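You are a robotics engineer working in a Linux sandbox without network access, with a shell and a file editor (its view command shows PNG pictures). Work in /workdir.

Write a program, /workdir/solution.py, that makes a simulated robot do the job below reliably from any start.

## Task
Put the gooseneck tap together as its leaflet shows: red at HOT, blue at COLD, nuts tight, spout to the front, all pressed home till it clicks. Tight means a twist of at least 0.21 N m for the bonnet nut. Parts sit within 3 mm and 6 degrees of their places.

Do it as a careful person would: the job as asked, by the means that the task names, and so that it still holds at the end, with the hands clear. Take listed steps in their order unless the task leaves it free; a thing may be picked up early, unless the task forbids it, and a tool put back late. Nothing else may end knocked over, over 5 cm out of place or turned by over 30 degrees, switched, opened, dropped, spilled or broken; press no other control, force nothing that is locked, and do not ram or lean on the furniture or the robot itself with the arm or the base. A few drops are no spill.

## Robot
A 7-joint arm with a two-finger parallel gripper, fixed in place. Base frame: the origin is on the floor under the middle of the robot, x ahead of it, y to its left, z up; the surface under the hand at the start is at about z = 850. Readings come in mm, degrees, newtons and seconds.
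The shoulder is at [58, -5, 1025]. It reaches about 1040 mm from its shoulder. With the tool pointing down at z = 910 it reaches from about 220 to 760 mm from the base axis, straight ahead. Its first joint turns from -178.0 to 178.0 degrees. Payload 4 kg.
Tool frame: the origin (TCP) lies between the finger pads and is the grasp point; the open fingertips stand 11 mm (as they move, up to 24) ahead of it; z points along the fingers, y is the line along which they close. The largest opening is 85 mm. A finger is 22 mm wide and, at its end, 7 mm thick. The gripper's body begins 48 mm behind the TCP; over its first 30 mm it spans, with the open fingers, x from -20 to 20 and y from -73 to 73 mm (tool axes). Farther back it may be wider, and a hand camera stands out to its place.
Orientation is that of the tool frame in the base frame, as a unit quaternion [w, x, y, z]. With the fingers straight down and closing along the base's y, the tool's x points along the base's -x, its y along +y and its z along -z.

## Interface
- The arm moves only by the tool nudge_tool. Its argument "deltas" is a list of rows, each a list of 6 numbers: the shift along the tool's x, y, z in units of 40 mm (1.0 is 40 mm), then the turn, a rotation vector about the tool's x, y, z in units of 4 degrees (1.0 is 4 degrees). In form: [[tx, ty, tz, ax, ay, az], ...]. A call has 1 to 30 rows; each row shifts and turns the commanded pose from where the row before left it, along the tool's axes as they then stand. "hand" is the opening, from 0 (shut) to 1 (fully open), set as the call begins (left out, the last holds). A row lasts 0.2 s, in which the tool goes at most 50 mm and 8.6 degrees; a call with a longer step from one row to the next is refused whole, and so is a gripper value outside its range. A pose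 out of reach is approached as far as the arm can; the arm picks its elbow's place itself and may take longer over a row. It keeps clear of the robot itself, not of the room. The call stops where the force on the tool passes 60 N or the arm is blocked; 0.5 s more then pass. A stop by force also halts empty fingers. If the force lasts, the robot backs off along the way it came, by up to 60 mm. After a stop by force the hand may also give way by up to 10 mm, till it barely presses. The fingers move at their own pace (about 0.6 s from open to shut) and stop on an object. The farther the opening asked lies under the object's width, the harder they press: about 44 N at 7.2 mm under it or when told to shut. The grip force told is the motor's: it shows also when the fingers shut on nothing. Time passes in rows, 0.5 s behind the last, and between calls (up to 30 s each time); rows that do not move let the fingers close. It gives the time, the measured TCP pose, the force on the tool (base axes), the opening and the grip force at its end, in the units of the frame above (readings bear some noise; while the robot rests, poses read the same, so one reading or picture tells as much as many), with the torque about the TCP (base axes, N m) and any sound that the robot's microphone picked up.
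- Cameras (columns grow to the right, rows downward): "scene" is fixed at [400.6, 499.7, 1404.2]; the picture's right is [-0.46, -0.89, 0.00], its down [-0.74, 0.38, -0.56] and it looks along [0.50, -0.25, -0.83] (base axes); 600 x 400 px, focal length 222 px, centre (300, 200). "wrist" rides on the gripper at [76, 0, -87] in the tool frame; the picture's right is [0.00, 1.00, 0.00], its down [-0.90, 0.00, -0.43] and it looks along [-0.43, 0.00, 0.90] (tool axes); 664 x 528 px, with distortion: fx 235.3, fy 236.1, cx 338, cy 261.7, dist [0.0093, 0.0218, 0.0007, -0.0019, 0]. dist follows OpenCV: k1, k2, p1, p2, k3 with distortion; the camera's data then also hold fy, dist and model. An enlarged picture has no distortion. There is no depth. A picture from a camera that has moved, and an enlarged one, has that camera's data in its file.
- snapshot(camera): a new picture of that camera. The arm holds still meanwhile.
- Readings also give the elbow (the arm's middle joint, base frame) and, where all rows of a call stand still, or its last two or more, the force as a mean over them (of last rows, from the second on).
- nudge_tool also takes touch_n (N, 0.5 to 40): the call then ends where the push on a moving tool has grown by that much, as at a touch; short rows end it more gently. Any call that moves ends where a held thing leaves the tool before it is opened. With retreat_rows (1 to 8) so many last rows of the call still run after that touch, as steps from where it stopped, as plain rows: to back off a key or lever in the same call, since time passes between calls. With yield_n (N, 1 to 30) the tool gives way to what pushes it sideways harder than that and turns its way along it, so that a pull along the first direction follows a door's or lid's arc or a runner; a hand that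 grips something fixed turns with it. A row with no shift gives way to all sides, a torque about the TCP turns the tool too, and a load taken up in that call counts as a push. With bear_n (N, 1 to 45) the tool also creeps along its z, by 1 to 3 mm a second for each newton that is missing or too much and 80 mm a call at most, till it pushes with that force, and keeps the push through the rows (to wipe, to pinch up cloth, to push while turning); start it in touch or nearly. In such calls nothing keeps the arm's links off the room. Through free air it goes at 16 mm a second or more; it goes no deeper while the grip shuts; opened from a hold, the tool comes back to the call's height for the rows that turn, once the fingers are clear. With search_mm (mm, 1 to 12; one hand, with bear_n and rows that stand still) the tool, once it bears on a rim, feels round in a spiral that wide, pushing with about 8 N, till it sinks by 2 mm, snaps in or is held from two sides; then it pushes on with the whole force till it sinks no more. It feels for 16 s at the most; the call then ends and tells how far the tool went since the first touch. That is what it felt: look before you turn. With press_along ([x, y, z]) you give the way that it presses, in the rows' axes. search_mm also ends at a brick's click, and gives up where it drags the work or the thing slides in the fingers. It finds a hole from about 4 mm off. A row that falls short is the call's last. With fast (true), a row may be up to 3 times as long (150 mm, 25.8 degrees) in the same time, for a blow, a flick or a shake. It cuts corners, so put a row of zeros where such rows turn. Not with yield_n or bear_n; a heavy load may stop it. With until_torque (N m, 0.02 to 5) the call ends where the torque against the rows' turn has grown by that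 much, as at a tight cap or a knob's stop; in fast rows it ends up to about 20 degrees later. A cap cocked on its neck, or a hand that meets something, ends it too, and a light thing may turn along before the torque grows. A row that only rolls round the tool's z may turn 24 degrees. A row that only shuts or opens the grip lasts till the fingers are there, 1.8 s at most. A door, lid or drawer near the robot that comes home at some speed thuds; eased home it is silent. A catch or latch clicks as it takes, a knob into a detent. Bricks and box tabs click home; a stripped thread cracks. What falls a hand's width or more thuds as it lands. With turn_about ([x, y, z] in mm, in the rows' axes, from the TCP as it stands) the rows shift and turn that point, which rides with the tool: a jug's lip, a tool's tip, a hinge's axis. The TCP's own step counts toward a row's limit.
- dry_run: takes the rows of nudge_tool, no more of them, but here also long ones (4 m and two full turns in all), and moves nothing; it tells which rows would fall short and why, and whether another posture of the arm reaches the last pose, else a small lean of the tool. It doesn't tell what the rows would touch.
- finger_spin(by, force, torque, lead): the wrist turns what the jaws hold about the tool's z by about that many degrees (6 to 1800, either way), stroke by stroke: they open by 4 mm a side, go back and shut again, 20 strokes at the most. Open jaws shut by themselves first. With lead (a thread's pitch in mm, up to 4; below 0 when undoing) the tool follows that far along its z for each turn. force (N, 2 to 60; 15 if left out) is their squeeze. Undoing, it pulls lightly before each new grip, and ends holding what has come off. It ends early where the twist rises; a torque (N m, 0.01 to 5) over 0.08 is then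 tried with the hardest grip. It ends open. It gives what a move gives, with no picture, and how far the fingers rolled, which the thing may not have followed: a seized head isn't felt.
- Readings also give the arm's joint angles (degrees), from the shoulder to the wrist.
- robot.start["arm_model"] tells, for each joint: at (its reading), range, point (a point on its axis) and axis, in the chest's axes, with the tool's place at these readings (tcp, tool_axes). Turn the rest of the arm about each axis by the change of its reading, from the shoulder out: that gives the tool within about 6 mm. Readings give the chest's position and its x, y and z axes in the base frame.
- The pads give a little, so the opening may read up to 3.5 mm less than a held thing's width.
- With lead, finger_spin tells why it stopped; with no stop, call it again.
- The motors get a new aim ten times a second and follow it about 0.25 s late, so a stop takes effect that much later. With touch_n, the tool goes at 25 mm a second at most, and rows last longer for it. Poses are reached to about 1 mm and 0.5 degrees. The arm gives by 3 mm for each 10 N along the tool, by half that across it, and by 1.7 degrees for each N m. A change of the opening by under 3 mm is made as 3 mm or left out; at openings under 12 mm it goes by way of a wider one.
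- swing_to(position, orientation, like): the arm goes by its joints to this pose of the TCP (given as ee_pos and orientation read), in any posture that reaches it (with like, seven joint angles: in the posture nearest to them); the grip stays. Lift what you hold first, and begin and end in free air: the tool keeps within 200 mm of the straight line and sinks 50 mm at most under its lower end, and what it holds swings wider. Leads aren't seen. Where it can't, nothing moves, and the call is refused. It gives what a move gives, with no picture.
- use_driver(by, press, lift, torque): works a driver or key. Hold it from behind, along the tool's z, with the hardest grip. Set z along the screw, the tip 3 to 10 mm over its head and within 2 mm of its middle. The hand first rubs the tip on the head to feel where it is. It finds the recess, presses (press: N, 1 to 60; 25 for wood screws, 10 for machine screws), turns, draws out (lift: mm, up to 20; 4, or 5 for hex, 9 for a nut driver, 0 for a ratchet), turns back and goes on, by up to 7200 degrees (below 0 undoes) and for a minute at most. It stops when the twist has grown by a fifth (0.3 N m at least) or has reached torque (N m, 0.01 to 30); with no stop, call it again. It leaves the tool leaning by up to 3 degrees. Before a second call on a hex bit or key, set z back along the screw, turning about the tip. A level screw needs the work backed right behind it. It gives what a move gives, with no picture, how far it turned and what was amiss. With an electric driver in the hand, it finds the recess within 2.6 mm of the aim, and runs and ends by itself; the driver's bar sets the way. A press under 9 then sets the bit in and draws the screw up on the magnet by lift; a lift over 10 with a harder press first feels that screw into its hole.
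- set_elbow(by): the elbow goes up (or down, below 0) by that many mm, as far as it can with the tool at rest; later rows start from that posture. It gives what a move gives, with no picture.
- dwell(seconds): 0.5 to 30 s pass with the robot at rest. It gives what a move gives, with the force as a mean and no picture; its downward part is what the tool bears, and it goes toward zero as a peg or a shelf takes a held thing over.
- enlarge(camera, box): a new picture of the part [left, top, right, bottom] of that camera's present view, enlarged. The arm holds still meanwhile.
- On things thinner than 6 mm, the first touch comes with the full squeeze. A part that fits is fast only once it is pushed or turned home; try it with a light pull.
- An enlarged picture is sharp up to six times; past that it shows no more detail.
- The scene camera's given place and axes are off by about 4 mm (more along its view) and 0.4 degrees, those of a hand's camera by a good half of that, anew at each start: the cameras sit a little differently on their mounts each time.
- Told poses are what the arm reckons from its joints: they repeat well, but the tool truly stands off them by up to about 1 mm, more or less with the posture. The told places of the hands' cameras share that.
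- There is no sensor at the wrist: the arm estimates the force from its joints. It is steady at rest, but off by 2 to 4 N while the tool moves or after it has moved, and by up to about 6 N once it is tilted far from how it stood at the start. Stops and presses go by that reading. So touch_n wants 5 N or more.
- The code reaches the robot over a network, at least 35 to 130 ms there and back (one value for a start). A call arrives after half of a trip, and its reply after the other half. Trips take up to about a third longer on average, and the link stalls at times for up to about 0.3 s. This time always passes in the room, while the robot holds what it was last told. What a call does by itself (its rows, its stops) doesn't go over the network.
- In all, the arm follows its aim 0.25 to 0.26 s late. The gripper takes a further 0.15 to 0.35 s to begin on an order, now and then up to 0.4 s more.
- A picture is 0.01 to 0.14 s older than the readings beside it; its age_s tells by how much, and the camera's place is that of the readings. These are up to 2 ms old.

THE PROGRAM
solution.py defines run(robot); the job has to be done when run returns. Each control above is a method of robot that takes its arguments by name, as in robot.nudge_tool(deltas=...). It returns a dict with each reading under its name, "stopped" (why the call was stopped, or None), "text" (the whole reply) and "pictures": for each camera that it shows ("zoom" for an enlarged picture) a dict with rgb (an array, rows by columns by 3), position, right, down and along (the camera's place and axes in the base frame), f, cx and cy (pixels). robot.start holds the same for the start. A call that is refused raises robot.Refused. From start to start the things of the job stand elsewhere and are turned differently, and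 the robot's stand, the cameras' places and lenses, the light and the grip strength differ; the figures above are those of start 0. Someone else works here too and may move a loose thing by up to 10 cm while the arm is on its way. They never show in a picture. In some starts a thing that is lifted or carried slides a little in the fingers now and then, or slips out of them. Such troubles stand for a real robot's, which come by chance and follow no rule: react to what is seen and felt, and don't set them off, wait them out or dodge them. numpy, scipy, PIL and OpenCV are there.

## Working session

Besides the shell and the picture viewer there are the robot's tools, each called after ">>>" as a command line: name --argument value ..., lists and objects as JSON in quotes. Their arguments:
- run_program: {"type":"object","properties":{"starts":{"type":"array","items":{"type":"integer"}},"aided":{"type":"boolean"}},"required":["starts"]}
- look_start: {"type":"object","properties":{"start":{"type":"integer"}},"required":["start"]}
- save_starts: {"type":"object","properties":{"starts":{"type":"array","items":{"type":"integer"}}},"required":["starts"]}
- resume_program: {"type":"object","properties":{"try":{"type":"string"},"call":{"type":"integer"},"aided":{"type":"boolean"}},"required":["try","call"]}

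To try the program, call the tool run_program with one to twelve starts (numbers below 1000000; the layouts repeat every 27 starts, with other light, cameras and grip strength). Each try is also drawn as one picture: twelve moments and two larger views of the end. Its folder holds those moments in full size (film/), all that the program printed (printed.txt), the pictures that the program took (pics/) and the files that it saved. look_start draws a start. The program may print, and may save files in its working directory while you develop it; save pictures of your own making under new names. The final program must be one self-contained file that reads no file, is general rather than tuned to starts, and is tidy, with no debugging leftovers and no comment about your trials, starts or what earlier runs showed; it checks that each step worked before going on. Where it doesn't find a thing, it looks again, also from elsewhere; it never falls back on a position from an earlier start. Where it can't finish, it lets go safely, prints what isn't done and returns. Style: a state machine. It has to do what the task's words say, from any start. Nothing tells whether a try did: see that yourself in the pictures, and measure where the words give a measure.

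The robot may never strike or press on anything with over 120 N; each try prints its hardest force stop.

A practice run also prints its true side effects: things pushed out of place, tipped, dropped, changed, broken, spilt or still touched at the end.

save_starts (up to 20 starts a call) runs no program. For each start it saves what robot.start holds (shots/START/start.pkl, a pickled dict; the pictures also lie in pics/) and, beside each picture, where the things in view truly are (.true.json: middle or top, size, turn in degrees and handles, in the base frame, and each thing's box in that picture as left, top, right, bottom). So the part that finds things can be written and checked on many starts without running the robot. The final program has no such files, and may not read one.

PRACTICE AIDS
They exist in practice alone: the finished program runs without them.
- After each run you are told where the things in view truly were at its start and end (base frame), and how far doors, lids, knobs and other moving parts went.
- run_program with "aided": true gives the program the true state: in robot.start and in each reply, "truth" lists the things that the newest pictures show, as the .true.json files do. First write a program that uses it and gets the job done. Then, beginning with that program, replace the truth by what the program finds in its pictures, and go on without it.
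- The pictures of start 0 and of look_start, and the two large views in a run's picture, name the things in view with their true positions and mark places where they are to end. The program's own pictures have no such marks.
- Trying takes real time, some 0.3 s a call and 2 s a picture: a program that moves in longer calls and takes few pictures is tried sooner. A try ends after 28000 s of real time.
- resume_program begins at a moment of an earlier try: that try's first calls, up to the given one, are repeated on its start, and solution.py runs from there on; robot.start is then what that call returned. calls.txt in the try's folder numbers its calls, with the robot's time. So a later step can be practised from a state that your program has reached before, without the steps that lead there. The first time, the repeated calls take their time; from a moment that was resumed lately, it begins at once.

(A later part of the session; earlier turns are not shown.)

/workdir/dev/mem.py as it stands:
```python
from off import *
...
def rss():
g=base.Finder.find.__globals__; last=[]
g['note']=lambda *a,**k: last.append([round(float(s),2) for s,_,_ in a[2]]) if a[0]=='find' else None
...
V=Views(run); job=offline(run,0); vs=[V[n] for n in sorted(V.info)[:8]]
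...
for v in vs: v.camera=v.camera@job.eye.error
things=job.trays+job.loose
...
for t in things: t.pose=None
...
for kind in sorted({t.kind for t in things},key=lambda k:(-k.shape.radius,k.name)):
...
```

```bash
cd /workdir; cat dev/t23.py; cat dev/cases.py; cat dev/mem.py; cat dev/ed.py
```

```text
import t21
from t21 import *
@functools.lru_cache(None)
def outline(shape, toward):
    points, tangents = shape.edges(shape.middle + 350 * unit(toward))
    seen = np.nonzero(~shape.contains(points[:, None] + np.outer(np.arange(0.8, 60, 1.2), unit(toward))).any(1))[0]
    seen = seen[np.linspace(0, len(seen) - 1, min(36 + int(shape.radius / 2), len(seen))).astype(int)]
    return points[seen], tangents[seen]
def dshares(points,tangents,eye):
    seen_as = np.cross(np.cross(tangents, points - eye), UP)
    return (unit(seen_as) @ level(np.arange(0, 180, 30)).T * norm(tangents[:, :2])[:, None]) ** 4
def scans(shape, guesses, views, places, step):
    found, tiles = collections.defaultdict(list), (places[:, :2] // 120) @ (1, 100)
    tiles = [np.nonzero(tiles == tile)[0] for tile in np.unique(tiles)]
    for guess in guesses:
        total, count = np.zeros((2,len(places),6))
        for view in views:
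            pixels = view.project(guess @ shape.middle + places)
            inside = view.inside(pixels, 10)
            for chosen in filter(len, (tile[inside[tile]] for tile in tiles)):
                eye=view.camera.p-places[chosen].mean(0)
                points,tangents=outline(shape,tuple(np.round(5*unit(guess.local(eye)-shape.middle))))
                if not len(points): continue
                points,tangents=guess@points,tangents@guess.R.T
                sh=dshares(points,tangents,eye); sh/=sh.sum()
                count[chosen]+=sh.sum(0)
                if shape.paint in ("red", "blue"):
                    chosen=chosen[view.look_up(pixels[chosen], view.paint_map, shape.paint, view.f / 80) > 0.5]
                if len(chosen): total[chosen] += view.support(points, tangents, places[chosen], 0.5 * step)[0]@sh
        m=total.sum(1)/(count.sum(1)+.4); lo=(total/(count+.4/6)).min(1)
        for name,scores in dict(mean=m,q15=np.minimum(m,.15+lo),q05=np.minimum(m,.05+lo),half=(m+lo)/2,lo=lo).items():
            found[name] += [(scores[i], guess, i) for i in np.argsort(-scores)[:300] if scores[i] > 0.03]
    def gen(found):
        best = []
        for s, guess, i in sorted(found, key=lambda f: -f[0]):
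            pose = guess.shifted(places[i])
            if all(norm(pose @ shape.middle - other @ shape.middle) > max(8, shape.radius / 4) or angle_between(pose.axis, other.axis) > 40 for other in best):
                best.append(pose); yield s,pose
    return {k:gen(v) for k,v in found.items()}
t21.scans=scans
if __name__=='__main__':
  cases=pickle.load(open('cases.pkl','rb'))
  for run,step,name,r,ns,T,tilt,_ in cases[int(sys.argv[1])::2]:
    if run<'021' or (name=='pull rod' and tilt<20): continue
    V=Views(run); job=offline(run,step); part=job.part; part.upright=False; vs=[V[n] for n in ns]
    area=WHOLE_BENCH if r==205 else (vs[0].point[:2],(135,135)); t=time.time()
    print(run,name,r,tilt,rank(job,part,vs,*area,np.array(T),tilt),round(time.time()-t),flush=True)
import glob,re,pickle
cases=[]
for f in sorted(glob.glob('/workdir/runs/0[12][0-9]_*/log.txt')):
    run=f.split('/')[-2]
    if run<'019': continue
    step=None; wide=[]; last=None
    for l in open(f):
        m=re.search(r'#### step (\d+)',l)
        if m: step=int(m[1]); wide=[]
        if '== PICK' in l: wide=[]
        m=re.match(r'\[(\d+) \S+ \. picture \[[^]]*\] (\d+) from',l)
        if m and int(m[2]) in (130,205) and step is not None:
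            if wide and (wide[-1][0]!=int(m[2]) or len(wide[-1][1])>=(2 if int(m[2])==130 else 8)): wide.append((int(m[2]),[]))
            if not wide: wide.append((int(m[2]),[]))
            wide[-1][1].append(int(m[1]))
        m=re.match(r'\[(\d+) \S+ confirm ([a-z ]+) ([\d.]+) \[(\S+) (\S+) (\S+)\] (\S+) (\S+)',l)
        if m and m[2]!='tap body' and float(m[3])>.45 and wide:
            for r,ns in wide: cases.append((run,step,m[2],r,ns,[float(m[i]) for i in (4,5,6)],float(m[8]),int(m[1])))
            wide=[]
cases=[c for c in cases if c[0]!='028_start60']
for r,ns in ((205,list(range(248,263,2))),(205,None),(130,[232,234])):
    if ns: cases.append(('028_start60',5,'bell cover',r,ns,[555,269,873],93,0))
import sys
from base import Views
V=Views('028_start60'); N=[n for n in sorted(V.info) if V.info[n][0]['radius']==205][16:]
for k in range(0,len(N),8): cases.append(('028_start60',5,'bell cover',205,N[k:k+8],[555,269,873],93,0))
pickle.dump(cases,open('cases.pkl','wb'))
for c in cases: print(c)
from off import *
import base, resource, cProfile, pstats
def rss():
g=base.Finder.find.__globals__; last=[]
g['note']=lambda *a,**k: last.append([round(float(s),2) for s,_,_ in a[2]]) if a[0]=='find' else None
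print('import',rss())
run=sys.argv[1]
V=Views(run); job=offline(run,0); vs=[V[n] for n in sorted(V.info)[:8]]
print('views',rss(), vs[0].rgb.shape)
for v in vs: v.camera=v.camera@job.eye.error
things=job.trays+job.loose
old={t:t.pose for t in things}
for t in things: t.pose=None
pr=cProfile.Profile(); pr.enable()
t0=time.process_time(); job.finder.find([job.body],vs,*WHOLE_BENCH); print('body',round(time.process_time()-t0,1),rss())
for kind in sorted({t.kind for t in things},key=lambda k:(-k.shape.radius,k.name)):
    t0=time.process_time(); P=[t for t in things if t.kind is kind]; job.finder.find(P,vs,*WHOLE_BENCH)
    print(kind.name,round(time.process_time()-t0,1),rss(),last[-1],len(vs[0].maps),flush=True)
pr.disable(); pstats.Stats(pr).sort_stats('cumtime').print_stats(28)
import glob
def rep(old,new,count=1):
    hits=[f for f in glob.glob('/workdir/src/*.py') if old in open(f).read()]
    assert len(hits)==1,(old,hits)
    s=open(hits[0]).read(); assert s.count(old)==count,(old,s.count(old))
    open(hits[0],'w').write(s.replace(old,new))
```

```bash
cd /workdir; sed -n 105,190p src/b_models.py; cat src/d_arm.py src/e_bench.py
```

```text
    entry: float = 0             # how far over that it first reaches its seat
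    engaged: float = 0           # and how far over it, it is surely past all rims
    seatings: tuple = ALL_ROUND  # the turns at which it goes in
    press: float = 0             # the force that brings it home
    clicks: bool = False
    play: float = 0              # how far its top may lean off the axis of its seat
    flat_top: bool = False       # whether the fingertips can press it home
    holder: tuple = ()           # the tray and the place on it in which it is kept, if it can't stand by itself
    sidestep: float = 0          # how far to the front it has to come down, to pass the rod's knob

    def rests(self):
        """The poses in which it can rest, upright first."""
        return [self.shape.resting(rot(Y_AXIS * tilt) @ rot(UP * roll)) for tilt, roll in ((0, 0),) + self.tumbles]

    def headings(self, rest, step):
        """The rest, turned to all headings that look different."""
        period = 360 if 1 < rest.tilt < 179 else self.period
        count = max(1, int(period / step))
        return [spun(k * period / count) @ rest for k in range(count)]


def tray_kind(name, holders):
    """Each holder on the tray is given by its x and y, its outer and inner radius, and the height of its top."""
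    solids = [Turned([(outer, TRAY_FLOOR), (outer, top), (inner, top), (inner, TRAY_FLOOR + 1)],
                     (1, 2) if inner else (1,), at=(x, y, 0)) for x, y, outer, inner, top in holders]
    return Kind(name, Shape([Placed(RIM, Pose())] + solids), 180, sketch=RIM, likenesses=(0, 90, 180, 270))


def cartridge_kind(name, colour):
    return Kind(name, cartridge_shape(colour), 180, tumbles=((90, 0),), releases=(0, 90), holds=(Hold(7.8, (38, 61)),),
                seat=42, entry=28, engaged=25, seatings=(0, 180), press=28, flat_top=True)


def button_kind(name, colour):
    return Kind(name, button_shape(colour), 0, tumbles=((50.6, 0), (90, 0), (180, 0)), releases=(0, 90, 180),
                holds=(Hold(18, (7.3, 13.5)),), seat=108, entry=6, engaged=3.5, press=25, clicks=True, flat_top=True)


BODY_KIND = Kind("tap body", BODY, 360, likenesses=(0, 180))
PARTS_TRAY = tray_kind("parts tray", [(5, -75, 12.8, 9.5, 16.5), (75, -75, 12.8, 9.5, 16.5), (-70, -40, 6, 2.6, 28)])
TRIM_TRAY = tray_kind("trim tray", [(-80, 10, 8.7, 5.5, 11), (-20, 10, 8.7, 5.5, 11), (-75, -72, 3.5, 0, 9),
                                    (15, -72, 3.5, 0, 9), (-50, 78, 11, 8.5, 26)])
HOT_CARTRIDGE, COLD_CARTRIDGE = cartridge_kind("hot cartridge", "red"), cartridge_kind("cold cartridge", "blue")
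HOT_BUTTON, COLD_BUTTON = button_kind("hot button", "red"), button_kind("cold button", "blue")
NUT_HOLD = Hold(30, (1.5, 10.5), tuple(range(30, 360, 60)))
NUT_KIND = Kind("bonnet nut", NUT, 60, tumbles=((90, 0), (180, 0)), releases=(0, 25, 45, 90, 180),
                holds=(NUT_HOLD, Hold(34.4, (1.5, 10.5), tuple(range(0, 360, 60)), 30)), seat=62, entry=42, engaged=11)
BELL_KIND = Kind("bell cover", BELL, 0, tumbles=((93, 0), (131, 0), (180, 0)), releases=(0, 20, 93, 180),
                 holds=(Hold(43.9, (10, 32)),), seat=42, entry=62, engaged=5, press=20, play=1)
ROD_KIND = Kind("pull rod", ROD, 0, tumbles=((85.5, 0),), releases=(85.5,), holds=(Hold(14, (61.5, 75.5)),),
                seat=42, entry=24, engaged=12, press=15, play=4.5, holder=(PARTS_TRAY, (-70, -40, TRAY_FLOOR)))
SPOUT_KIND = Kind("spout", SPOUT, 360, tumbles=((93, 0), (93, 180)), releases=(0, 93),
                  holds=(Hold(14.9, (78, 100), (90, 270)), Hold(14.9, (78, 100), (0, 180), 60)),
                  seat=42, entry=22, engaged=9, seatings=(0,), press=45, clicks=True, sidestep=6,
                  holder=(TRIM_TRAY, (-50, 78, TRAY_FLOOR)))
HANDLE_KIND = Kind("cross handle", HANDLE, 90, tumbles=((40, 45), (145, 45), (180, 0)), releases=(0, 35, 77, 180),
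                   holds=(Hold(34.8, (3, 17), (45, 135, 225, 315), give=20), Hold(55.2, (9.5, 16), (0, 90, 180, 270), 60)),
                   seat=90, entry=14, engaged=6, seatings=(0, 90, 180, 270), press=30, clicks=True, flat_top=True)

HOT, COLD, CENTRE, GUIDE = (-SEAT_SPACING, 0), (SEAT_SPACING, 0), (0, 0), (0, GUIDE_OFFSET)
STEPS = [(HOT_CARTRIDGE, HOT), (COLD_CARTRIDGE, COLD), (NUT_KIND, HOT), (NUT_KIND, COLD),
         (BELL_KIND, HOT), (BELL_KIND, COLD), (ROD_KIND, GUIDE), (SPOUT_KIND, CENTRE),
         (HANDLE_KIND, HOT), (HANDLE_KIND, COLD), (HOT_BUTTON, HOT), (COLD_BUTTON, COLD)]

MOUNT = Pose((76, 0, -86.5), np.array([[0, 1, 0], [-.90032, 0, -.43523], [-.43523, 0, .90032]]).T)
FULL_OPENING = 85
PAD_HALF_WIDTH = 11


def fingertip(opening):
    """How far the fingertips stand ahead of the TCP; they move on an arc."""
    return np.sqrt(57.5 ** 2 - (opening / 2 - 5.7) ** 2) - 33


class Hand:
    """The gripper, its camera and the wrist as boxes in the tool frame."""

    def __init__(self, opening):
        w, tip = opening / 2, fingertip(opening)
        self.solids = [Box((-20, 20), (-38, 38), (-80, -48)), Box((-38, 38), (-38, 38), (-140, -76)),
                       Box((-58, -30), (-17, 17), (-135, -98)), Box((-47, 47), (-47, 47), (-355, -136)),
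                       Box((-22, 22), (-22, 22), (-25, 1), MOUNT),
                       Box((30, 85), (-12, 12), (-135, -98)), Box((40, 100), (-47, 47), (-185, -140))]
        for s in (-1, 1):
            self.solids += [Box((-11, 11), (s * w, s * (w + 7.5)), (tip - 38, tip)),


# ---------------------------------------------------------------------------------------------
# The arm
# ---------------------------------------------------------------------------------------------

class Setback(Exception):
    """A step has not worked; the job looks again and goes on from what it sees."""


def blend(start, goal, step, turn_step, long_way=False):
    """Poses from just after `start` to `goal`; the turn about the vertical may go the long way round."""
    spin = wrap(goal.yaw - start.yaw)
    spin -= long_way * np.copysign(360, spin)
    rest = rotvec(rot(-UP * spin) @ goal.R @ start.R.T)
    count = int(max(norm(goal.p - start.p) / step, (abs(spin) + norm(rest)) / turn_step)) + 1
    return [Pose(start.p + (goal.p - start.p) * t, rot(UP * spin * t) @ rot(rest * t) @ start.R)
            for t in np.arange(1, count + 1) / count]


class Kinematics:
    """Foretells the joint angles, so that paths stay within reach and clear of the joints' limits."""

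    def __init__(self, start):
        model = start["arm_model"]
        chest = Pose(start["chest position"], np.array(start["chest axes"]).T)
        self.at, self.limits = np.array(model["at"]), np.array(model["range"])
        self.limits[1, 0] = -20     # the upper arm not leaning far back
        self.limits[3] = 14, 140    # the elbow neither stretched out nor folded onto the arm
        self.points, self.axes = chest @ model["point"], unit(model["axis"] @ chest.R.T)
        self.tool = chest @ Pose(model["tcp"], np.array(model["tool_axes"]).T)

    def forward(self, joints):
        R, shift, points, axes = np.eye(3), np.zeros(3), [], []
        for turn, point, axis in zip(rot(self.axes * (joints - self.at)[:, None]), self.points, self.axes):
            points.append(R @ point + shift)
            axes.append(R @ axis)
            R, shift = R @ turn, shift + R @ (point - turn @ point)
        return Pose(shift, R) @ self.tool, np.array(points), np.array(axes)

    def solve(self, pose, joints, free=np.ones(7)):
        """The joint angles nearest to the given ones that bring the tool to the pose, or None."""
        for _ in range(25):
            tool, points, axes = self.forward(joints)
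            error = np.r_[(pose.p - tool.p) / 300, np.radians(rotvec(pose.R @ tool.R.T))]
            if np.abs(error).max() < 2e-3:
                return joints
            J = np.c_[np.cross(axes, tool.p - points) / 300, axes].T * free
            step = np.degrees(J.T @ np.linalg.solve(J @ J.T + 1e-3 * np.eye(6), error))
            joints = joints + step * min(1, 25 / np.abs(step).max())
        return None

    def margin(self, joints):
        """How many degrees the joints are from their limits."""
        return -np.inf if joints is None else min((joints - self.limits[:, 0]).min(), (self.limits[:, 1] - joints).min())

    def posture(self, pose):
        """The joint angles at this pose with the elbow up, or None."""
        wrist = pose.p - 310 * pose.axis
        if norm(wrist - self.points[1]) > 735:
            return None
        joints = np.array([heading(wrist), 30, 0, 80, 0, 70, 0.])
        joints[6] = wrap(self.forward(joints)[0].yaw - pose.yaw)
        joints = self.solve(pose, joints, free=np.array([1, 1, 0, 1, 1, 1, 1]))
        return None if joints is None else wrap(joints)

    def track(self, poses, joints):
        """The joint angles after following the poses, or None where the arm could not."""
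        least = min(3, self.margin(joints) - 1)
        for pose in poses:
            joints = self.solve(pose, joints)
            if self.margin(joints) < least:
                return None
        return joints


class Arm:
    """Moves the robot through poses, and keeps its latest readings."""

    def __init__(self, robot):
        self.robot, self.kinematics = robot, Kinematics(robot.start)
        self.clicks = 0    # how many parts have been heard to snap in, and not to pop out again
        self.read(robot.start)
        self.aim = self.tool

    def read(self, reply):
        w, x, y, z = reply["orientation"]
        self.tool = Pose(reply["ee_pos"], Rotation.from_quat([x, y, z, w]).as_matrix())
        self.joints, self.opening = np.array(reply["joint angles"]), reply["gripper_width"]
        self.force, self.moment = np.array(reply["contact_force"]), np.array(reply["moment"])
        self.stopped = bool(reply["stopped"]) or "out of reach" in reply["text"]
        self.listen(reply)

    def listen(self, reply):
        for line in reply["text"].splitlines():
            if line.startswith("heard"):
                self.clicks += line.count("snap") + line.count("click") - line.count("pop")

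    def call(self, control, **arguments):
        self.read(getattr(self.robot, control)(**arguments))
        self.aim = self.tool

    def follow(self, poses, **options):
        """Goes through the poses, one row each; tells whether it came to the end."""
        for first in range(0, len(poses), 30):
            rows, aim = [], self.aim
            for pose in poses[first:first + 30]:
                rows.append(np.r_[aim.local(pose.p) / 40, rotvec(aim.R.T @ pose.R) / 4].tolist())
                aim = pose
            self.call("nudge_tool", deltas=rows, **options)
            if self.stopped:
                return False
            # Rows count from the commanded pose, which friction keeps a little off the measured one.
            if "bear_n" not in options and norm(aim.p - self.tool.p) < 2:
                self.aim = aim.turned(rot(0.2 * rotvec(self.tool.R @ aim.R.T))).shifted(0.2 * (self.tool.p - aim.p))
        return True

    def move(self, goal, step=20, **options):
        return self.follow(blend(self.aim, goal, step, 6) + [goal], **options)

    def lower(self, goal, step):
        """Goes gently down to the goal; tells whether it got there. As the force reading may deceive, only a touch
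        that comes twice at the same height ends it."""
        touched = np.inf
        while not self.move(goal, step, touch_n=7):
            if self.tool.p[2] > touched - 2:
                return False
            touched = self.tool.p[2]
        return True

    def wait(self, rows, **options):
        return self.follow([self.aim] * rows, **options)

    def set_hand(self, opening):
        self.wait(2, hand=float(np.clip(opening / FULL_OPENING, 0, 1)))

    def press(self, force, poses=None, **options):
        """Bears straight down with that force, at rest or through the poses."""
        self.follow(poses or [self.aim] * 4, bear_n=force, press_along=(-self.aim.R[2]).tolist(), **options)

    def raise_elbow(self):
        """The elbow sinks sideways as the arm works; this brings it back to the top."""
        upright = self.kinematics.posture(self.tool)
        if self.kinematics.margin(upright) > 5 and abs(self.joints[2]) > 35:
            self.call("set_elbow", by=200)

    def swing_to(self, tool):
        """Goes to the pose by the joints, into the posture with the elbow up."""
        x, y, z, w = Rotation.from_matrix(tool.R).as_quat().tolist()
        self.call("swing_to", position=tool.p.tolist(), orientation=[w, x, y, z],
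                  like=self.kinematics.posture(tool).tolist())


# ---------------------------------------------------------------------------------------------
# The bench as far as it is known, and clear paths over it
# ---------------------------------------------------------------------------------------------

class Thing:
    def __init__(self, shape, pose=None):
        self.shape, self.pose = shape, pose

    @property
    def middle(self):
        return self.pose @ self.shape.middle

    @property
    def points(self):
        return self.pose @ self.shape.surface

    @property
    def foot(self):
        """The point under its middle, at the height on which it rests."""
        return np.r_[self.middle[:2], self.points[:, 2].min()]


class Part(Thing):
    """A part of the tap, or a tray."""

    def __init__(self, kind):
        super().__init__(kind.shape)
        self.kind = kind
        self.upright = kind.shape.radius > 15    # whether it may be taken to stand as it is assembled
        self.failed_grips = []    # the tool's axes where it has gripped in vain
        self.decoys = []          # places where something only looked like this part

    @property
    def rests(self):
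        return self.kind.rests[:1 if self.upright else None]

    @property
    def stowed(self):
        return bool(self.kind.holder) and self.pose.tilt < 20


class Obstacles:
    def __init__(self, things, floor):
        self.points, self.floor = np.vstack([t.points for t in things] + [np.zeros((1, 3))]), floor
        self.tree = cKDTree(self.points)

    def near(self, point, radius):
        return self.points[self.tree.query_ball_point(point, radius)]

    def apart(self, places, height):
        """How far the places are, seen from above, from all that stands higher than that over the floor."""
        return cKDTree(self.points[self.points[:, 2] > self.floor + height, :2]).query(places[:, :2])[0]

    def from_hand(self, tool, opening):
        """The hand's distance from the things; its palm and camera also count against the trays' rims."""
        hand = hand_at(round(opening))
        near = self.near(tool @ (0, 0, -130), 270)
        lowest = (tool @ hand.corners[hand.corners[:, 2] < -45])[:, 2].min()
        return min(hand.distance(tool.local(near)), lowest - self.floor - TRAY_RIM)

    def from_shape(self, shape, pose):
        return self.tree.query(pose @ shape.surface[::2], distance_upper_bound=60)[0].min() - 2


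class Bench:
    """Knows what stands where and what the hand holds, and takes the hand from place to place."""
    ROOM = 18
    HOME = Pose((420, 60, 1200), pointing_down(-150))

    def __init__(self, arm):
        self.arm, self.things, self.table = arm, [], TABLE_HEIGHT
        self.held, self.hold, self.grasp = None, None, None    # the part in the hand, how, and its pose in the tool's frame
        self.trays = {kind: Part(kind) for kind in (PARTS_TRAY, TRIM_TRAY)}
        self.headroom = 150    # the height over the table at which things may stand unseen

    def standing(self, *but):
        return [t for t in self.things if t.pose is not None and t is not self.held and t not in but]

    def holder(self, part):
        """The pose of the holder in which the part is kept; None if it has none that is known."""
        tray, place = part.kind.holder or (None, None)
        return tray and self.trays[tray].pose and self.trays[tray].pose @ Pose(place)

    def outside(self, points):
        """How far the points are outside of the working area: the trays, and the strip between them."""
        trays = [tray.pose.p[:2] for tray in self.trays.values() if tray.pose is not None]
        if len(trays) < 2:
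            return np.zeros(points.shape[:-1])
        return cKDTree(np.linspace(*trays, 30)).query(points[..., :2], p=np.inf)[0] - 125

    def floor(self, centre, half, step, *raised):
        """A grid of places on the table, or on whichever of the trays and the `raised` (thing, length, width, height)
        stands there."""
        ticks = [np.arange(c - h, c + h, step) for c, h in zip(centre, half)]
        places = np.stack(np.meshgrid(*ticks, [self.table]), -1).reshape(-1, 3)
        trays = [(tray, *size) for tray in self.trays.values() for size in ((131, 126, TRAY_RIM), (126, 121, TRAY_FLOOR))]
        for thing, length, width, height in trays + list(raised):
            if thing.pose is not None:
                places[(np.abs(thing.pose.local(places))[:, :2] < (length, width)).all(1), 2] = self.table + height
        return places

    def obstacles(self, *but):
        return Obstacles(self.standing(*but), self.table)

    def height(self, tool):
        """How far the hand and its load would be over the headroom, at that pose."""
        points = hand_at(round(self.arm.opening)).corners
        if self.held:
            points = np.vstack([points, self.grasp @ self.held.shape.surface])
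        return (tool @ points)[:, 2].min() - self.table - self.headroom

    def clearance(self, tool, obstacles):
        """The room around the hand as it is now, with what it holds, if it were at that pose."""
        room = min(obstacles.from_hand(tool, self.arm.opening), self.height(tool))
        return min(room, obstacles.from_shape(self.held.shape, tool @ self.grasp)) if self.held else room

    def above(self, tool, least=0):
        """The first pose straight over this one, higher by `least` at least, that is clear enough to travel from."""
        goal, obstacles = tool.shifted(UP * max(least, self.ROOM - self.height(tool))), self.obstacles()
        while self.clearance(goal, obstacles) < 10:
            goal = goal.shifted(UP * 10)
        return goal

    def detours(self, start, goal):
        """Lists of corners from start to goal: the straight way first, then ever higher and nearer to the robot."""
        yield [goal]
        for rise, reach in ((0, 900), (40, 900), (90, 680), (40, 600), (140, 600), (90, 480), (200, 520)):
            height = min(max(start.p[2], goal.p[2]) + rise, self.table + 350)
            up, over = (Pose(np.r_[end.p[:2] * min(1, reach / norm(end.p[:2])), max(height, end.p[2])], end.R)
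                        for end in (start, goal))
            yield [up, over, goal]
            middle = level(heading(up.p + over.p)) * 460 + UP * height
            yield [up, Pose(middle, pointing_down(heading(middle) + 180)), over, goal]

    def route(self, goal):
        """A clear path to the goal that the arm can follow, as a list of poses; or None."""
        arm, obstacles = self.arm, self.obstacles()
        ends = [(end.p, self.clearance(end, obstacles)) for end in (arm.aim, goal)]

        def clear(pose):
            needed = min([self.ROOM] + [min(room - 1, 9) + 0.1 * norm((pose.p - end)[:2]) for end, room in ends])
            over_table = pose.p[0] > min(arm.aim.p[0], goal.p[0], 400) - 15
            return (over_table or not self.held) and self.clearance(pose, obstacles) >= needed

        for corners in self.detours(arm.aim, goal):
            path, start, joints = [], arm.aim, arm.joints
            for corner in corners:
                for long_way in (False, True)[:1 + (abs(wrap(corner.yaw - start.yaw)) > 1)]:
                    leg = blend(start, corner, 24 if self.held else 35, 7.5, long_way)
                    after = arm.kinematics.track(leg[::-2][::-1], joints)
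                    if after is not None and all(map(clear, leg)):
                        path, start, joints = path + leg + [corner], corner, after
                        break
                else:
                    break
            else:
                return path + [goal]
        return None

    def travel(self, goal):
        """Takes the hand to the goal; tells whether there was a way."""
        self.arm.raise_elbow()
        path = self.route(goal)
        if path and not self.arm.follow(path):
            raise Setback("the arm was stopped on its way")
        return bool(path)

    def withdraw(self):
        """Lifts the hand straight up until it is clear."""
        self.arm.move(self.above(self.arm.aim), 15)

    def go_home(self):
        """Swings the arm, high over everything, into its upright posture."""
        arm = self.arm
        reach = min(1, 450 / norm(arm.aim.p[:2]))
        high = Pose(np.r_[arm.aim.p[:2] * reach, self.HOME.p[2]], pointing_down(arm.aim.yaw))
        if not self.travel(high):
            arm.move(Pose(np.r_[arm.aim.p[:2], high.p[2]], arm.aim.R))
        if arm.tool.p[2] > high.p[2] - 30:
            arm.swing_to(self.HOME)
```

```bash
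cd /workdir; cat src/f_eye.py src/g_finder.py
```

```text
# ---------------------------------------------------------------------------------------------
# Looking with the hand camera
# ---------------------------------------------------------------------------------------------

class Eye:
    def __init__(self, arm, bench):
        self.arm, self.bench = arm, bench
        self.lens = arm.robot.start["pictures"]["wrist"]
        self.error = Pose()    # how the camera truly sits, relative to how it is told to sit
        self.offsets = []      # of the camera's told place from the tool's

    def take(self, point, radius):
        """An enlarged picture of a ball around the point, from where the hand is."""
        (height, width), f = self.lens["rgb"].shape[:2], self.lens["f"]
        q = (self.arm.tool @ MOUNT @ self.error).local(point)
        half = np.clip(radius * f * norm(q) / q[2] ** 2, height / 12, height / 2 - 2) * np.array([width / height, 1])
        centre = np.clip((self.lens["cx"], self.lens["cy"]) + f * q[:2] / q[2], half, (width, height) - half)
        box = np.round(np.r_[centre - half, centre + half]).astype(int).tolist()
        reply = self.arm.robot.enlarge(camera="wrist", box=box)
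        self.arm.listen(reply)
        picture = reply["pictures"]["zoom"]
        told = told_pose(picture)
        self.offsets.append(told.p - (told @ MOUNT.inverse()).R @ MOUNT.p - self.arm.tool.p)
        told = told.shifted(-np.median(self.offsets, 0))
        screens = [(hand_at(round(self.arm.opening)), self.arm.tool)]
        if self.bench.held:
            screens.append((self.bench.held.shape, self.arm.tool @ self.bench.grasp))
        return View(picture, told @ self.error, screens)

    def viewpoints(self, point, radius, distance, earlier, yaw, pitch):
        """Tool poses that see the ball from another side than the earlier views do, the handiest first."""
        slants, sides, scales = (g.ravel() for g in np.meshgrid((8, 20, 32, 44), np.arange(0, 360, 20), (1, 1.25, 1.6)))
        rays = level(sides) * np.sin(np.radians(slants))[:, None] + UP * np.cos(np.radians(slants))[:, None]
        cost = 2 * np.abs(slants - 26) + 300 * (scales - 1)
        for view in earlier:
            cost = cost + 25 * np.maximum(35 - np.degrees(np.arccos(rays @ unit(view.camera.p - point) * 0.9999)), 0)
        eyes, now, found = point + rays * distance * scales[:, None], self.arm.aim, []
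        spread = np.degrees(np.arcsin(np.minimum(radius / distance / scales, 1)))
        for turn, lean in itertools.product(np.arange(-180, 180, 20), (0, -20, 20) if pitch is None else (pitch,)):
            R = pointing_down(now.yaw + turn, lean)
            across, down = np.degrees(np.arctan2((-rays @ R @ MOUNT.R)[:, :2].T, -rays @ R @ MOUNT.axis))
            fits = (np.abs(across) + spread < 45) & (down - spread > -44) & (down + spread < 10)
            places = eyes - R @ MOUNT.p
            effort = 0.4 * norm(places - now.p) + 3 * abs(lean) + np.abs(across) + np.abs(down + 15)
            effort += 0.7 * abs(turn) if yaw is None else 10 * abs(wrap(now.yaw + turn - yaw))
            found += [(c, p, R) for c, p in zip((cost + effort)[fits], places[fits])]
        return (Pose(p, R) for _, p, R in sorted(found, key=lambda f: f[0]))

    def look(self, point, radius, distance=220, earlier=(), yaw=None, pitch=None):
        """Goes to where the ball around the point can be seen well, and takes its picture; None if it can't."""
        bench, kinematics = self.bench, self.arm.kinematics
        obstacles, tries = bench.obstacles(), 0
        screens = obstacles.points[(norm(obstacles.points - point) > radius) & (obstacles.points[:, 2] > point[2])] - point
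        for tool in self.viewpoints(point, radius, distance, earlier, yaw, pitch):
            if bench.height(tool) < bench.ROOM or kinematics.margin(kinematics.posture(tool)) < 12:
                continue
            if bench.clearance(tool, obstacles) < bench.ROOM:
                continue
            ray = unit(tool @ MOUNT.p - point)
            if (norm(screens - np.outer(screens @ ray, ray)) < min(0.4 * radius, 15)).sum() > 5:
                continue
            if bench.travel(tool):
                return self.take(point, radius)
            tries += 1
            if tries > 8:
                break
        return None

    def looks(self, point, radius, distance=220, earlier=()):
        """Two pictures of the ball, from different sides; fewer if it is hidden."""
        first = self.look(point, radius, distance, earlier)
        second = first and self.look(point, radius, distance, [*earlier, first])
        return [view for view in (first, second) if view]

    def sweep(self, x, yaw):
        """Overlapping pictures of the whole bench, from high over the line at x."""
        views, R = [], pointing_down(yaw)
        for y in np.linspace(-330, 570, 8)[::1 if self.arm.tool.p[1] < 120 else -1]:
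            place = np.array([x, y, TABLE_HEIGHT + 360]) - R @ MOUNT.p
            place[:2] *= min(1, 590 / norm(place[:2]))
            if self.bench.travel(Pose(place, R)):
                views.append(self.take(np.array([x, y, TABLE_HEIGHT + 15]), 205))
        return views

    def calibrate(self, body):
        """Finds how the camera sits on its mount, from views of the tap body at several turns of the hand.
        Gives the body's fit in the worst of these views."""
        views, top, self.error = [], body.pose @ (0, 0, 55), Pose()
        for turn, pitch in ((45, 0), (135, 0), (180, -25), (225, 0), (270, 25), (315, 0)):
            view = self.look(top, 75, 230, views[-2:], heading(top) + turn, pitch)
            views += [view] if view else []
        if len(views) < 4:
            return 0
        told = [view.camera for view in views]
        poses = [refine(BODY, search(BODY, [body.pose], [view], 9, 1)[0][1], [view], (9, 9, 3, 0.3, 0.3, 3))
                 for view in views]
        x = np.r_[body.pose.p, body.pose.yaw, np.zeros(6)]

        def errors(x):
            body.pose, self.error = spun(x[3], x[:3]), Pose(x[4:7], rot(x[7:]))
            values = [[(x[2] - TABLE_HEIGHT) / 1.5], x[4:7] / 4, x[7:] / 0.5]
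            for view, camera, (points, found, normals, weight) in zip(views, told, edges):
                view.camera = camera @ self.error
                across = ((view.project(body.pose @ points) - found) * normals).sum(1)
                values.append(across * weight / view.pixels_per_mm(top) / 0.4)
            return np.concatenate(values)

        for reach in (0.8, 0.8, 0.6):
            edges = []
            for view, pose in zip(views, poses):
                points, tangents = view.visible_edges(BODY, pose)
                edges.append((points, *view.nearest_edges(pose @ points, tangents @ pose.R.T, reach * view.pixels_per_mm(top))))
            x = least_squares(errors, x, loss="soft_l1", f_scale=0.5).x
            errors(x)
            poses = [body.pose] * len(views)
        self.bench.table = body.pose.p[2]
        return min(quality(BODY, body.pose, [view]) for view in views)


# ---------------------------------------------------------------------------------------------
# Finding things
# ---------------------------------------------------------------------------------------------

def best_of(*fits):
    """Each fit is a score and a pose."""
    return max(fits, key=lambda fit: fit[0])


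class Finder:
    SURE = 0.5      # the least score of a fit that no look-alike reaches
    FOUND = 0.3     # of one that is believed
    LIKELY = 0.2    # and of one in a poor view, or of one that is expected
    GRAINS = (150, 6, 3), (90, 4, 6), (50, 3, 10), (27, 2.5, 10), (0, 2.2, 20)    # a radius, and the steps to search by

    def __init__(self, bench, body):
        self.bench, self.body = bench, body

    def screens(self, part):
        return [(t.shape, t.pose) for t in self.bench.standing(part)]

    def vacant(self, part, pose):
        """Whether no other thing stands there or just over it, nor a known look-alike."""
        points = pose @ part.shape.surface
        upper = points[:, 2] > (points[:, 2].min() + points[:, 2].max()) / 2
        over = points[:, None] + np.outer(range(0, 40, 4), UP)
        covered = self.bench.obstacles(part).tree.query(over, distance_upper_bound=3)[0].min(1) < 3
        known = any(norm(pose @ part.shape.middle - decoy) < 8 for decoy in part.decoys)
        return covered.mean() < 0.55 and covered[upper].mean() < 0.3 and not known

    def score(self, part, pose, views):
        others = self.screens(part)
        return quality(part.shape, pose, views, others) * min(1, paint_share(part.shape, pose, views, others))

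    def fit(self, part, guess, views, radius, turns=(0,)):
        """The best pose near the guess, as (score, pose). The part is taken to lean only where that fits better."""
        shape, middle, others = part.shape, guess @ part.shape.middle, self.screens(part)
        views = [v for v in views if v.inside(v.project(middle), 8)]
        views = sorted(views, key=lambda v: norm(v.camera.p - middle))[:4]
        guesses = [guess.turned(rot(UP * turn), middle) for turn in turns]
        start = search(shape, guesses, views, radius, max(1, radius / 8), others)[0][1]
        lean = min((start.tilt - rest.tilt for rest in part.kind.rests), key=abs)
        flat = start.turned(rot(unit(np.cross(UP, start.axis)) * -lean), start @ shape.middle)
        if not part.kind.holds:
            trials = [(Pose(np.r_[flat.p[:2], self.bench.table], flat.R), (5, 5, 0.1, 0.02, 0.02, 10), 0)]
        elif part.kind.holder and start.tilt < 20:
            trials = [(start, (5, 5, 1, 2, 2, 10), 0)]
        else:
            trials = [(flat, (5, 5, 3, 0.1, 0.1, 10), 0), (start, (5, 5, 3, 6, 6, 10), 0.04)]
        fits = []
        for pose, spread, handicap in trials:
            pose = refine(shape, pose, views, spread, others, (2, 1.5, 1, 0.6, 0.4))
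            if part.kind.holds and self.bench.outside(pose @ shape.middle) > 20:
                handicap += 0.18    # for there, unknown things may look like it
            fits.append((self.score(part, pose, views) - handicap, pose))
        return best_of(*fits)

    def in_holder(self, part, views):
        """The likeliest poses of the part in its holder; none if it has no holder that is known."""
        holder = self.bench.holder(part)
        guesses = [holder @ pose for pose in part.kind.headings(Pose(), 6) if holder]
        return [pose for _, pose in search(part.shape, guesses, views, 10, 1.5, self.screens(part), keep=2)]

    def candidates(self, part, views, centre, half):
        """Where the part may be within a rectangle, as (score, pose), the likeliest first."""
        kind, starts, found = part.kind, self.in_holder(part, views), []
        step, turn = next((step, turn) for least, step, turn in self.GRAINS if part.shape.radius > least)
        if not (starts and part.upright):
            guesses = [pose for rest in part.rests for pose in kind.headings(rest, turn)]
            raised = [] if part.upright else [(self.body, 95, 45, 28), (self.body, 78, 26, 40)]
            places = self.bench.floor(centre, half, step, *raised)
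            far = self.bench.outside(places) > 20    # where other things stand, which must not crowd the part out
            for zone, count in ((places[~far], 14 if kind.holds else 4), (places[far], 4)):
                poses = itertools.islice(scan(kind.sketch or part.shape, guesses, views, zone, step), 6 * count)
                starts += itertools.islice((pose for pose in poses if self.vacant(part, pose)), count)
        for start in starts:
            round_ = not kind.period and abs(start.axis[2]) > 0.99
            turns = np.array((0,) if round_ else (-turn / 2, 0, turn / 2))
            found += [self.fit(part, start, views, max(3, step), turns + alike) for alike in kind.likenesses]
        return sorted((f for f in found if self.vacant(part, f[1])), key=lambda f: -f[0])

    def find(self, parts, views, centre, half):
        """Gives parts of one kind the likeliest poses within a rectangle; tells whether there were enough."""
        found = self.candidates(parts[0], views, centre, half)
        note("find", parts[0].kind.name, [(round(s, 2), (p @ parts[0].shape.middle).round(), round(p.tilt)) for s, p in found[:3]])  #dev
        least = self.SURE if parts[0].kind.sketch else self.LIKELY
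        for part in parts:
            part.pose = next((pose for score, pose in found if score > least and self.vacant(part, pose)), None)
        return parts[-1].pose is not None

    def confirm(self, part, views):
        """Fits the part where it is thought to be, in close views; tells whether it is there."""
        kind = part.kind
        score, pose = self.fit(part, part.pose, views, 8, (-8, -4, 0, 4, 8) if kind.period else (0,))
        if kind.holds and not (part.stowed and score > self.FOUND):
            if score < 0.55 or kind.shape.radius < 15:
                rivals = self.candidates(part, views, pose @ part.shape.middle, [max(16, kind.shape.radius + 5)] * 2)
                score, pose = best_of((score, pose), *rivals)
            if 0.12 < score < 0.45:
                leaning = self.askew(part, pose, views, -3, 9)
                score, pose = best_of((score, pose), (leaning[0] - 0.12, leaning[1]))
            if kind in (HOT_CARTRIDGE, COLD_CARTRIDGE):
                rolled = [pose @ spun(roll) for roll in np.arange(0, 180, 7.5)]
                score, pose = self.fit(part, search(part.shape, rolled, views, 0.5, 0.5, self.screens(part))[0][1], views, 1)
        note("confirm", kind.name, round(score, 2), (pose @ part.shape.middle).round(1), round(pose.yaw, 1), round(pose.tilt, 1), true_place(kind.name, pose @ part.shape.middle))  #dev
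        if score > self.FOUND:
            part.pose = pose
        return score > self.FOUND

    def still_there(self, part, view):
        """Corrects the part's pose by one close picture, unless other things hide it; tells whether it has stayed."""
        shape, others = part.shape, self.screens(part)
        if len(view.visible_edges(shape, part.pose, others)[0]) < 0.4 * len(view.visible_edges(shape, part.pose)[0]):
            return True
        near = search(shape, [part.pose], [view], 6, 0.75, others)[0][1]
        spread = 0.3, 0.3, 0.05, 0.02, 0.02, 30 / shape.radius
        pose = refine(shape, near, [view], spread, others, (1, 0.6, 0.4), part.pose)
        note("still", part.kind.name, round(self.score(part, pose, [view]), 2), near.p - part.pose.p, pose.p - part.pose.p, round(pose.yaw - part.pose.yaw, 2))  #dev
        if self.score(part, pose, [view]) < self.LIKELY or norm(near.p - part.pose.p) > 3:
            return False
        part.pose = pose
        return True

    def find_leaflet(self, views):
        guesses = [spun(yaw, (700, 120, TABLE_HEIGHT)) for yaw in range(-12, 13, 4)]
        pose = search(LEAFLET, guesses, views, 260, 5)[0][1]
        return refine(LEAFLET, pose, views, (20, 20, 1, 0.3, 0.3, 3), reaches=(8, 5, 3))

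    def in_hand(self, view):
        """Fits the held part between the fingers; gives its score. The part is taken to have slid,
        or even to have swung, only where that fits clearly better."""
        bench, tool = self.bench, self.bench.arm.tool
        shape, others, expected = bench.held.shape, self.screens(bench.held), tool @ bench.grasp
        shifts, pivot = disc(10, 1)[:, [0, 2, 1]] @ tool.R.T, expected @ bench.hold.centre
        swings = itertools.product((0, -3, 3, -6, 6), (0, -5, 5, -10, 10, -16, 16), (0,))
        guesses = [expected.turned(rot(tool.R @ swing), pivot) for swing in swings]
        scores = np.array([match(shape, guess, [view], shifts, 0.5, others, 150) for guess in guesses])
        scores -= 0.004 * norm(shifts)
        swing, shift = np.unravel_index(scores.argmax(), scores.shape)
        trials = [(expected, (0.3, 0.1, 0.3, 0.1, 0.2, 1), 0),
                  (expected.shifted(shifts[scores[0].argmax()]), (2, 0.1, 4, 0.1, 0.3, 4), 0.07),
                  (guesses[swing].shifted(shifts[shift]), (2, 0.6, 4, 3, 8, 5), 0.15)]
        fits = []
        for pose, spread, handicap in trials:
            pose = refine(shape, pose, [view], spread, others, (1, 0.6, 0.4), expected, tool.R)
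            fits.append((quality(shape, pose, [view], others) - handicap, pose))
        note("in hand", [(round(s, 2), (tool.R.T @ (p.p - expected.p)).round(1), (tool.R.T @ rotvec(p.R @ expected.R.T)).round(1)) for s, p in fits])  #dev
        score, pose = best_of(*fits)
        bench.grasp = tool.inverse() @ pose
        return score

    def in_seat(self, part, seat, views):
        """Fits the part in its seat, at any height at which it may have stuck; gives (score, pose)."""
        kind, others, top = part.kind, self.screens(part), part.shape.surface[:, 2].max()
        shifts = np.vstack([disc(kind.play, 1) + UP * rise for rise in range(-1, kind.entry + 3)])
        guesses = [seat @ pose for pose in kind.headings(Pose(), 6 if kind.period < 360 else 360)]
        scores = np.array([match(part.shape, guess, views, shifts, 0.5, others, 200) for guess in guesses])
        turn, best = np.unravel_index(scores.argmax(), scores.shape)
        x, y, rise = shifts[best]
        pose = guesses[turn].shifted(UP * rise).turned(rotation_onto(UP, np.array([x, y, top])))
        pose = refine(part.shape, pose, views, (0.5, 0.5, 3, 1, 1, 5), others)
        return self.score(part, pose, views), pose

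    def askew(self, part, near, views, lowest, highest):
        """Fits the part as it may lean on something, between these heights over a pose; gives (score, pose)."""
        kind, others, found = part.kind, self.screens(part), []
        shifts = np.vstack([disc(9, 1.5) + UP * rise for rise in np.arange(lowest, highest, 1.5)])
        leans = [np.eye(3)] + [rot(level(side) * tilt) for tilt in (6, 12, 19, 26) for side in range(0, 360, 45)]
        for lean, turned in itertools.product(leans, kind.headings(Pose(), 12 if kind.period < 360 else 30)):
            guess = (near @ turned).turned(lean, near @ turned @ part.shape.middle)
            scores = match(part.shape, guess, views, shifts, 0.8, others, 60)
            found.append((scores.max(), guess.shifted(shifts[scores.argmax()])))
        poses = [refine(part.shape, pose, views, (3, 3, 3, 6, 6, 6), others, (2, 1.5, 1, 0.6, 0.4))
                 for _, pose in sorted(found, key=lambda f: -f[0])[:5]]
        return best_of(*((self.score(part, pose, views), pose) for pose in poses))
```

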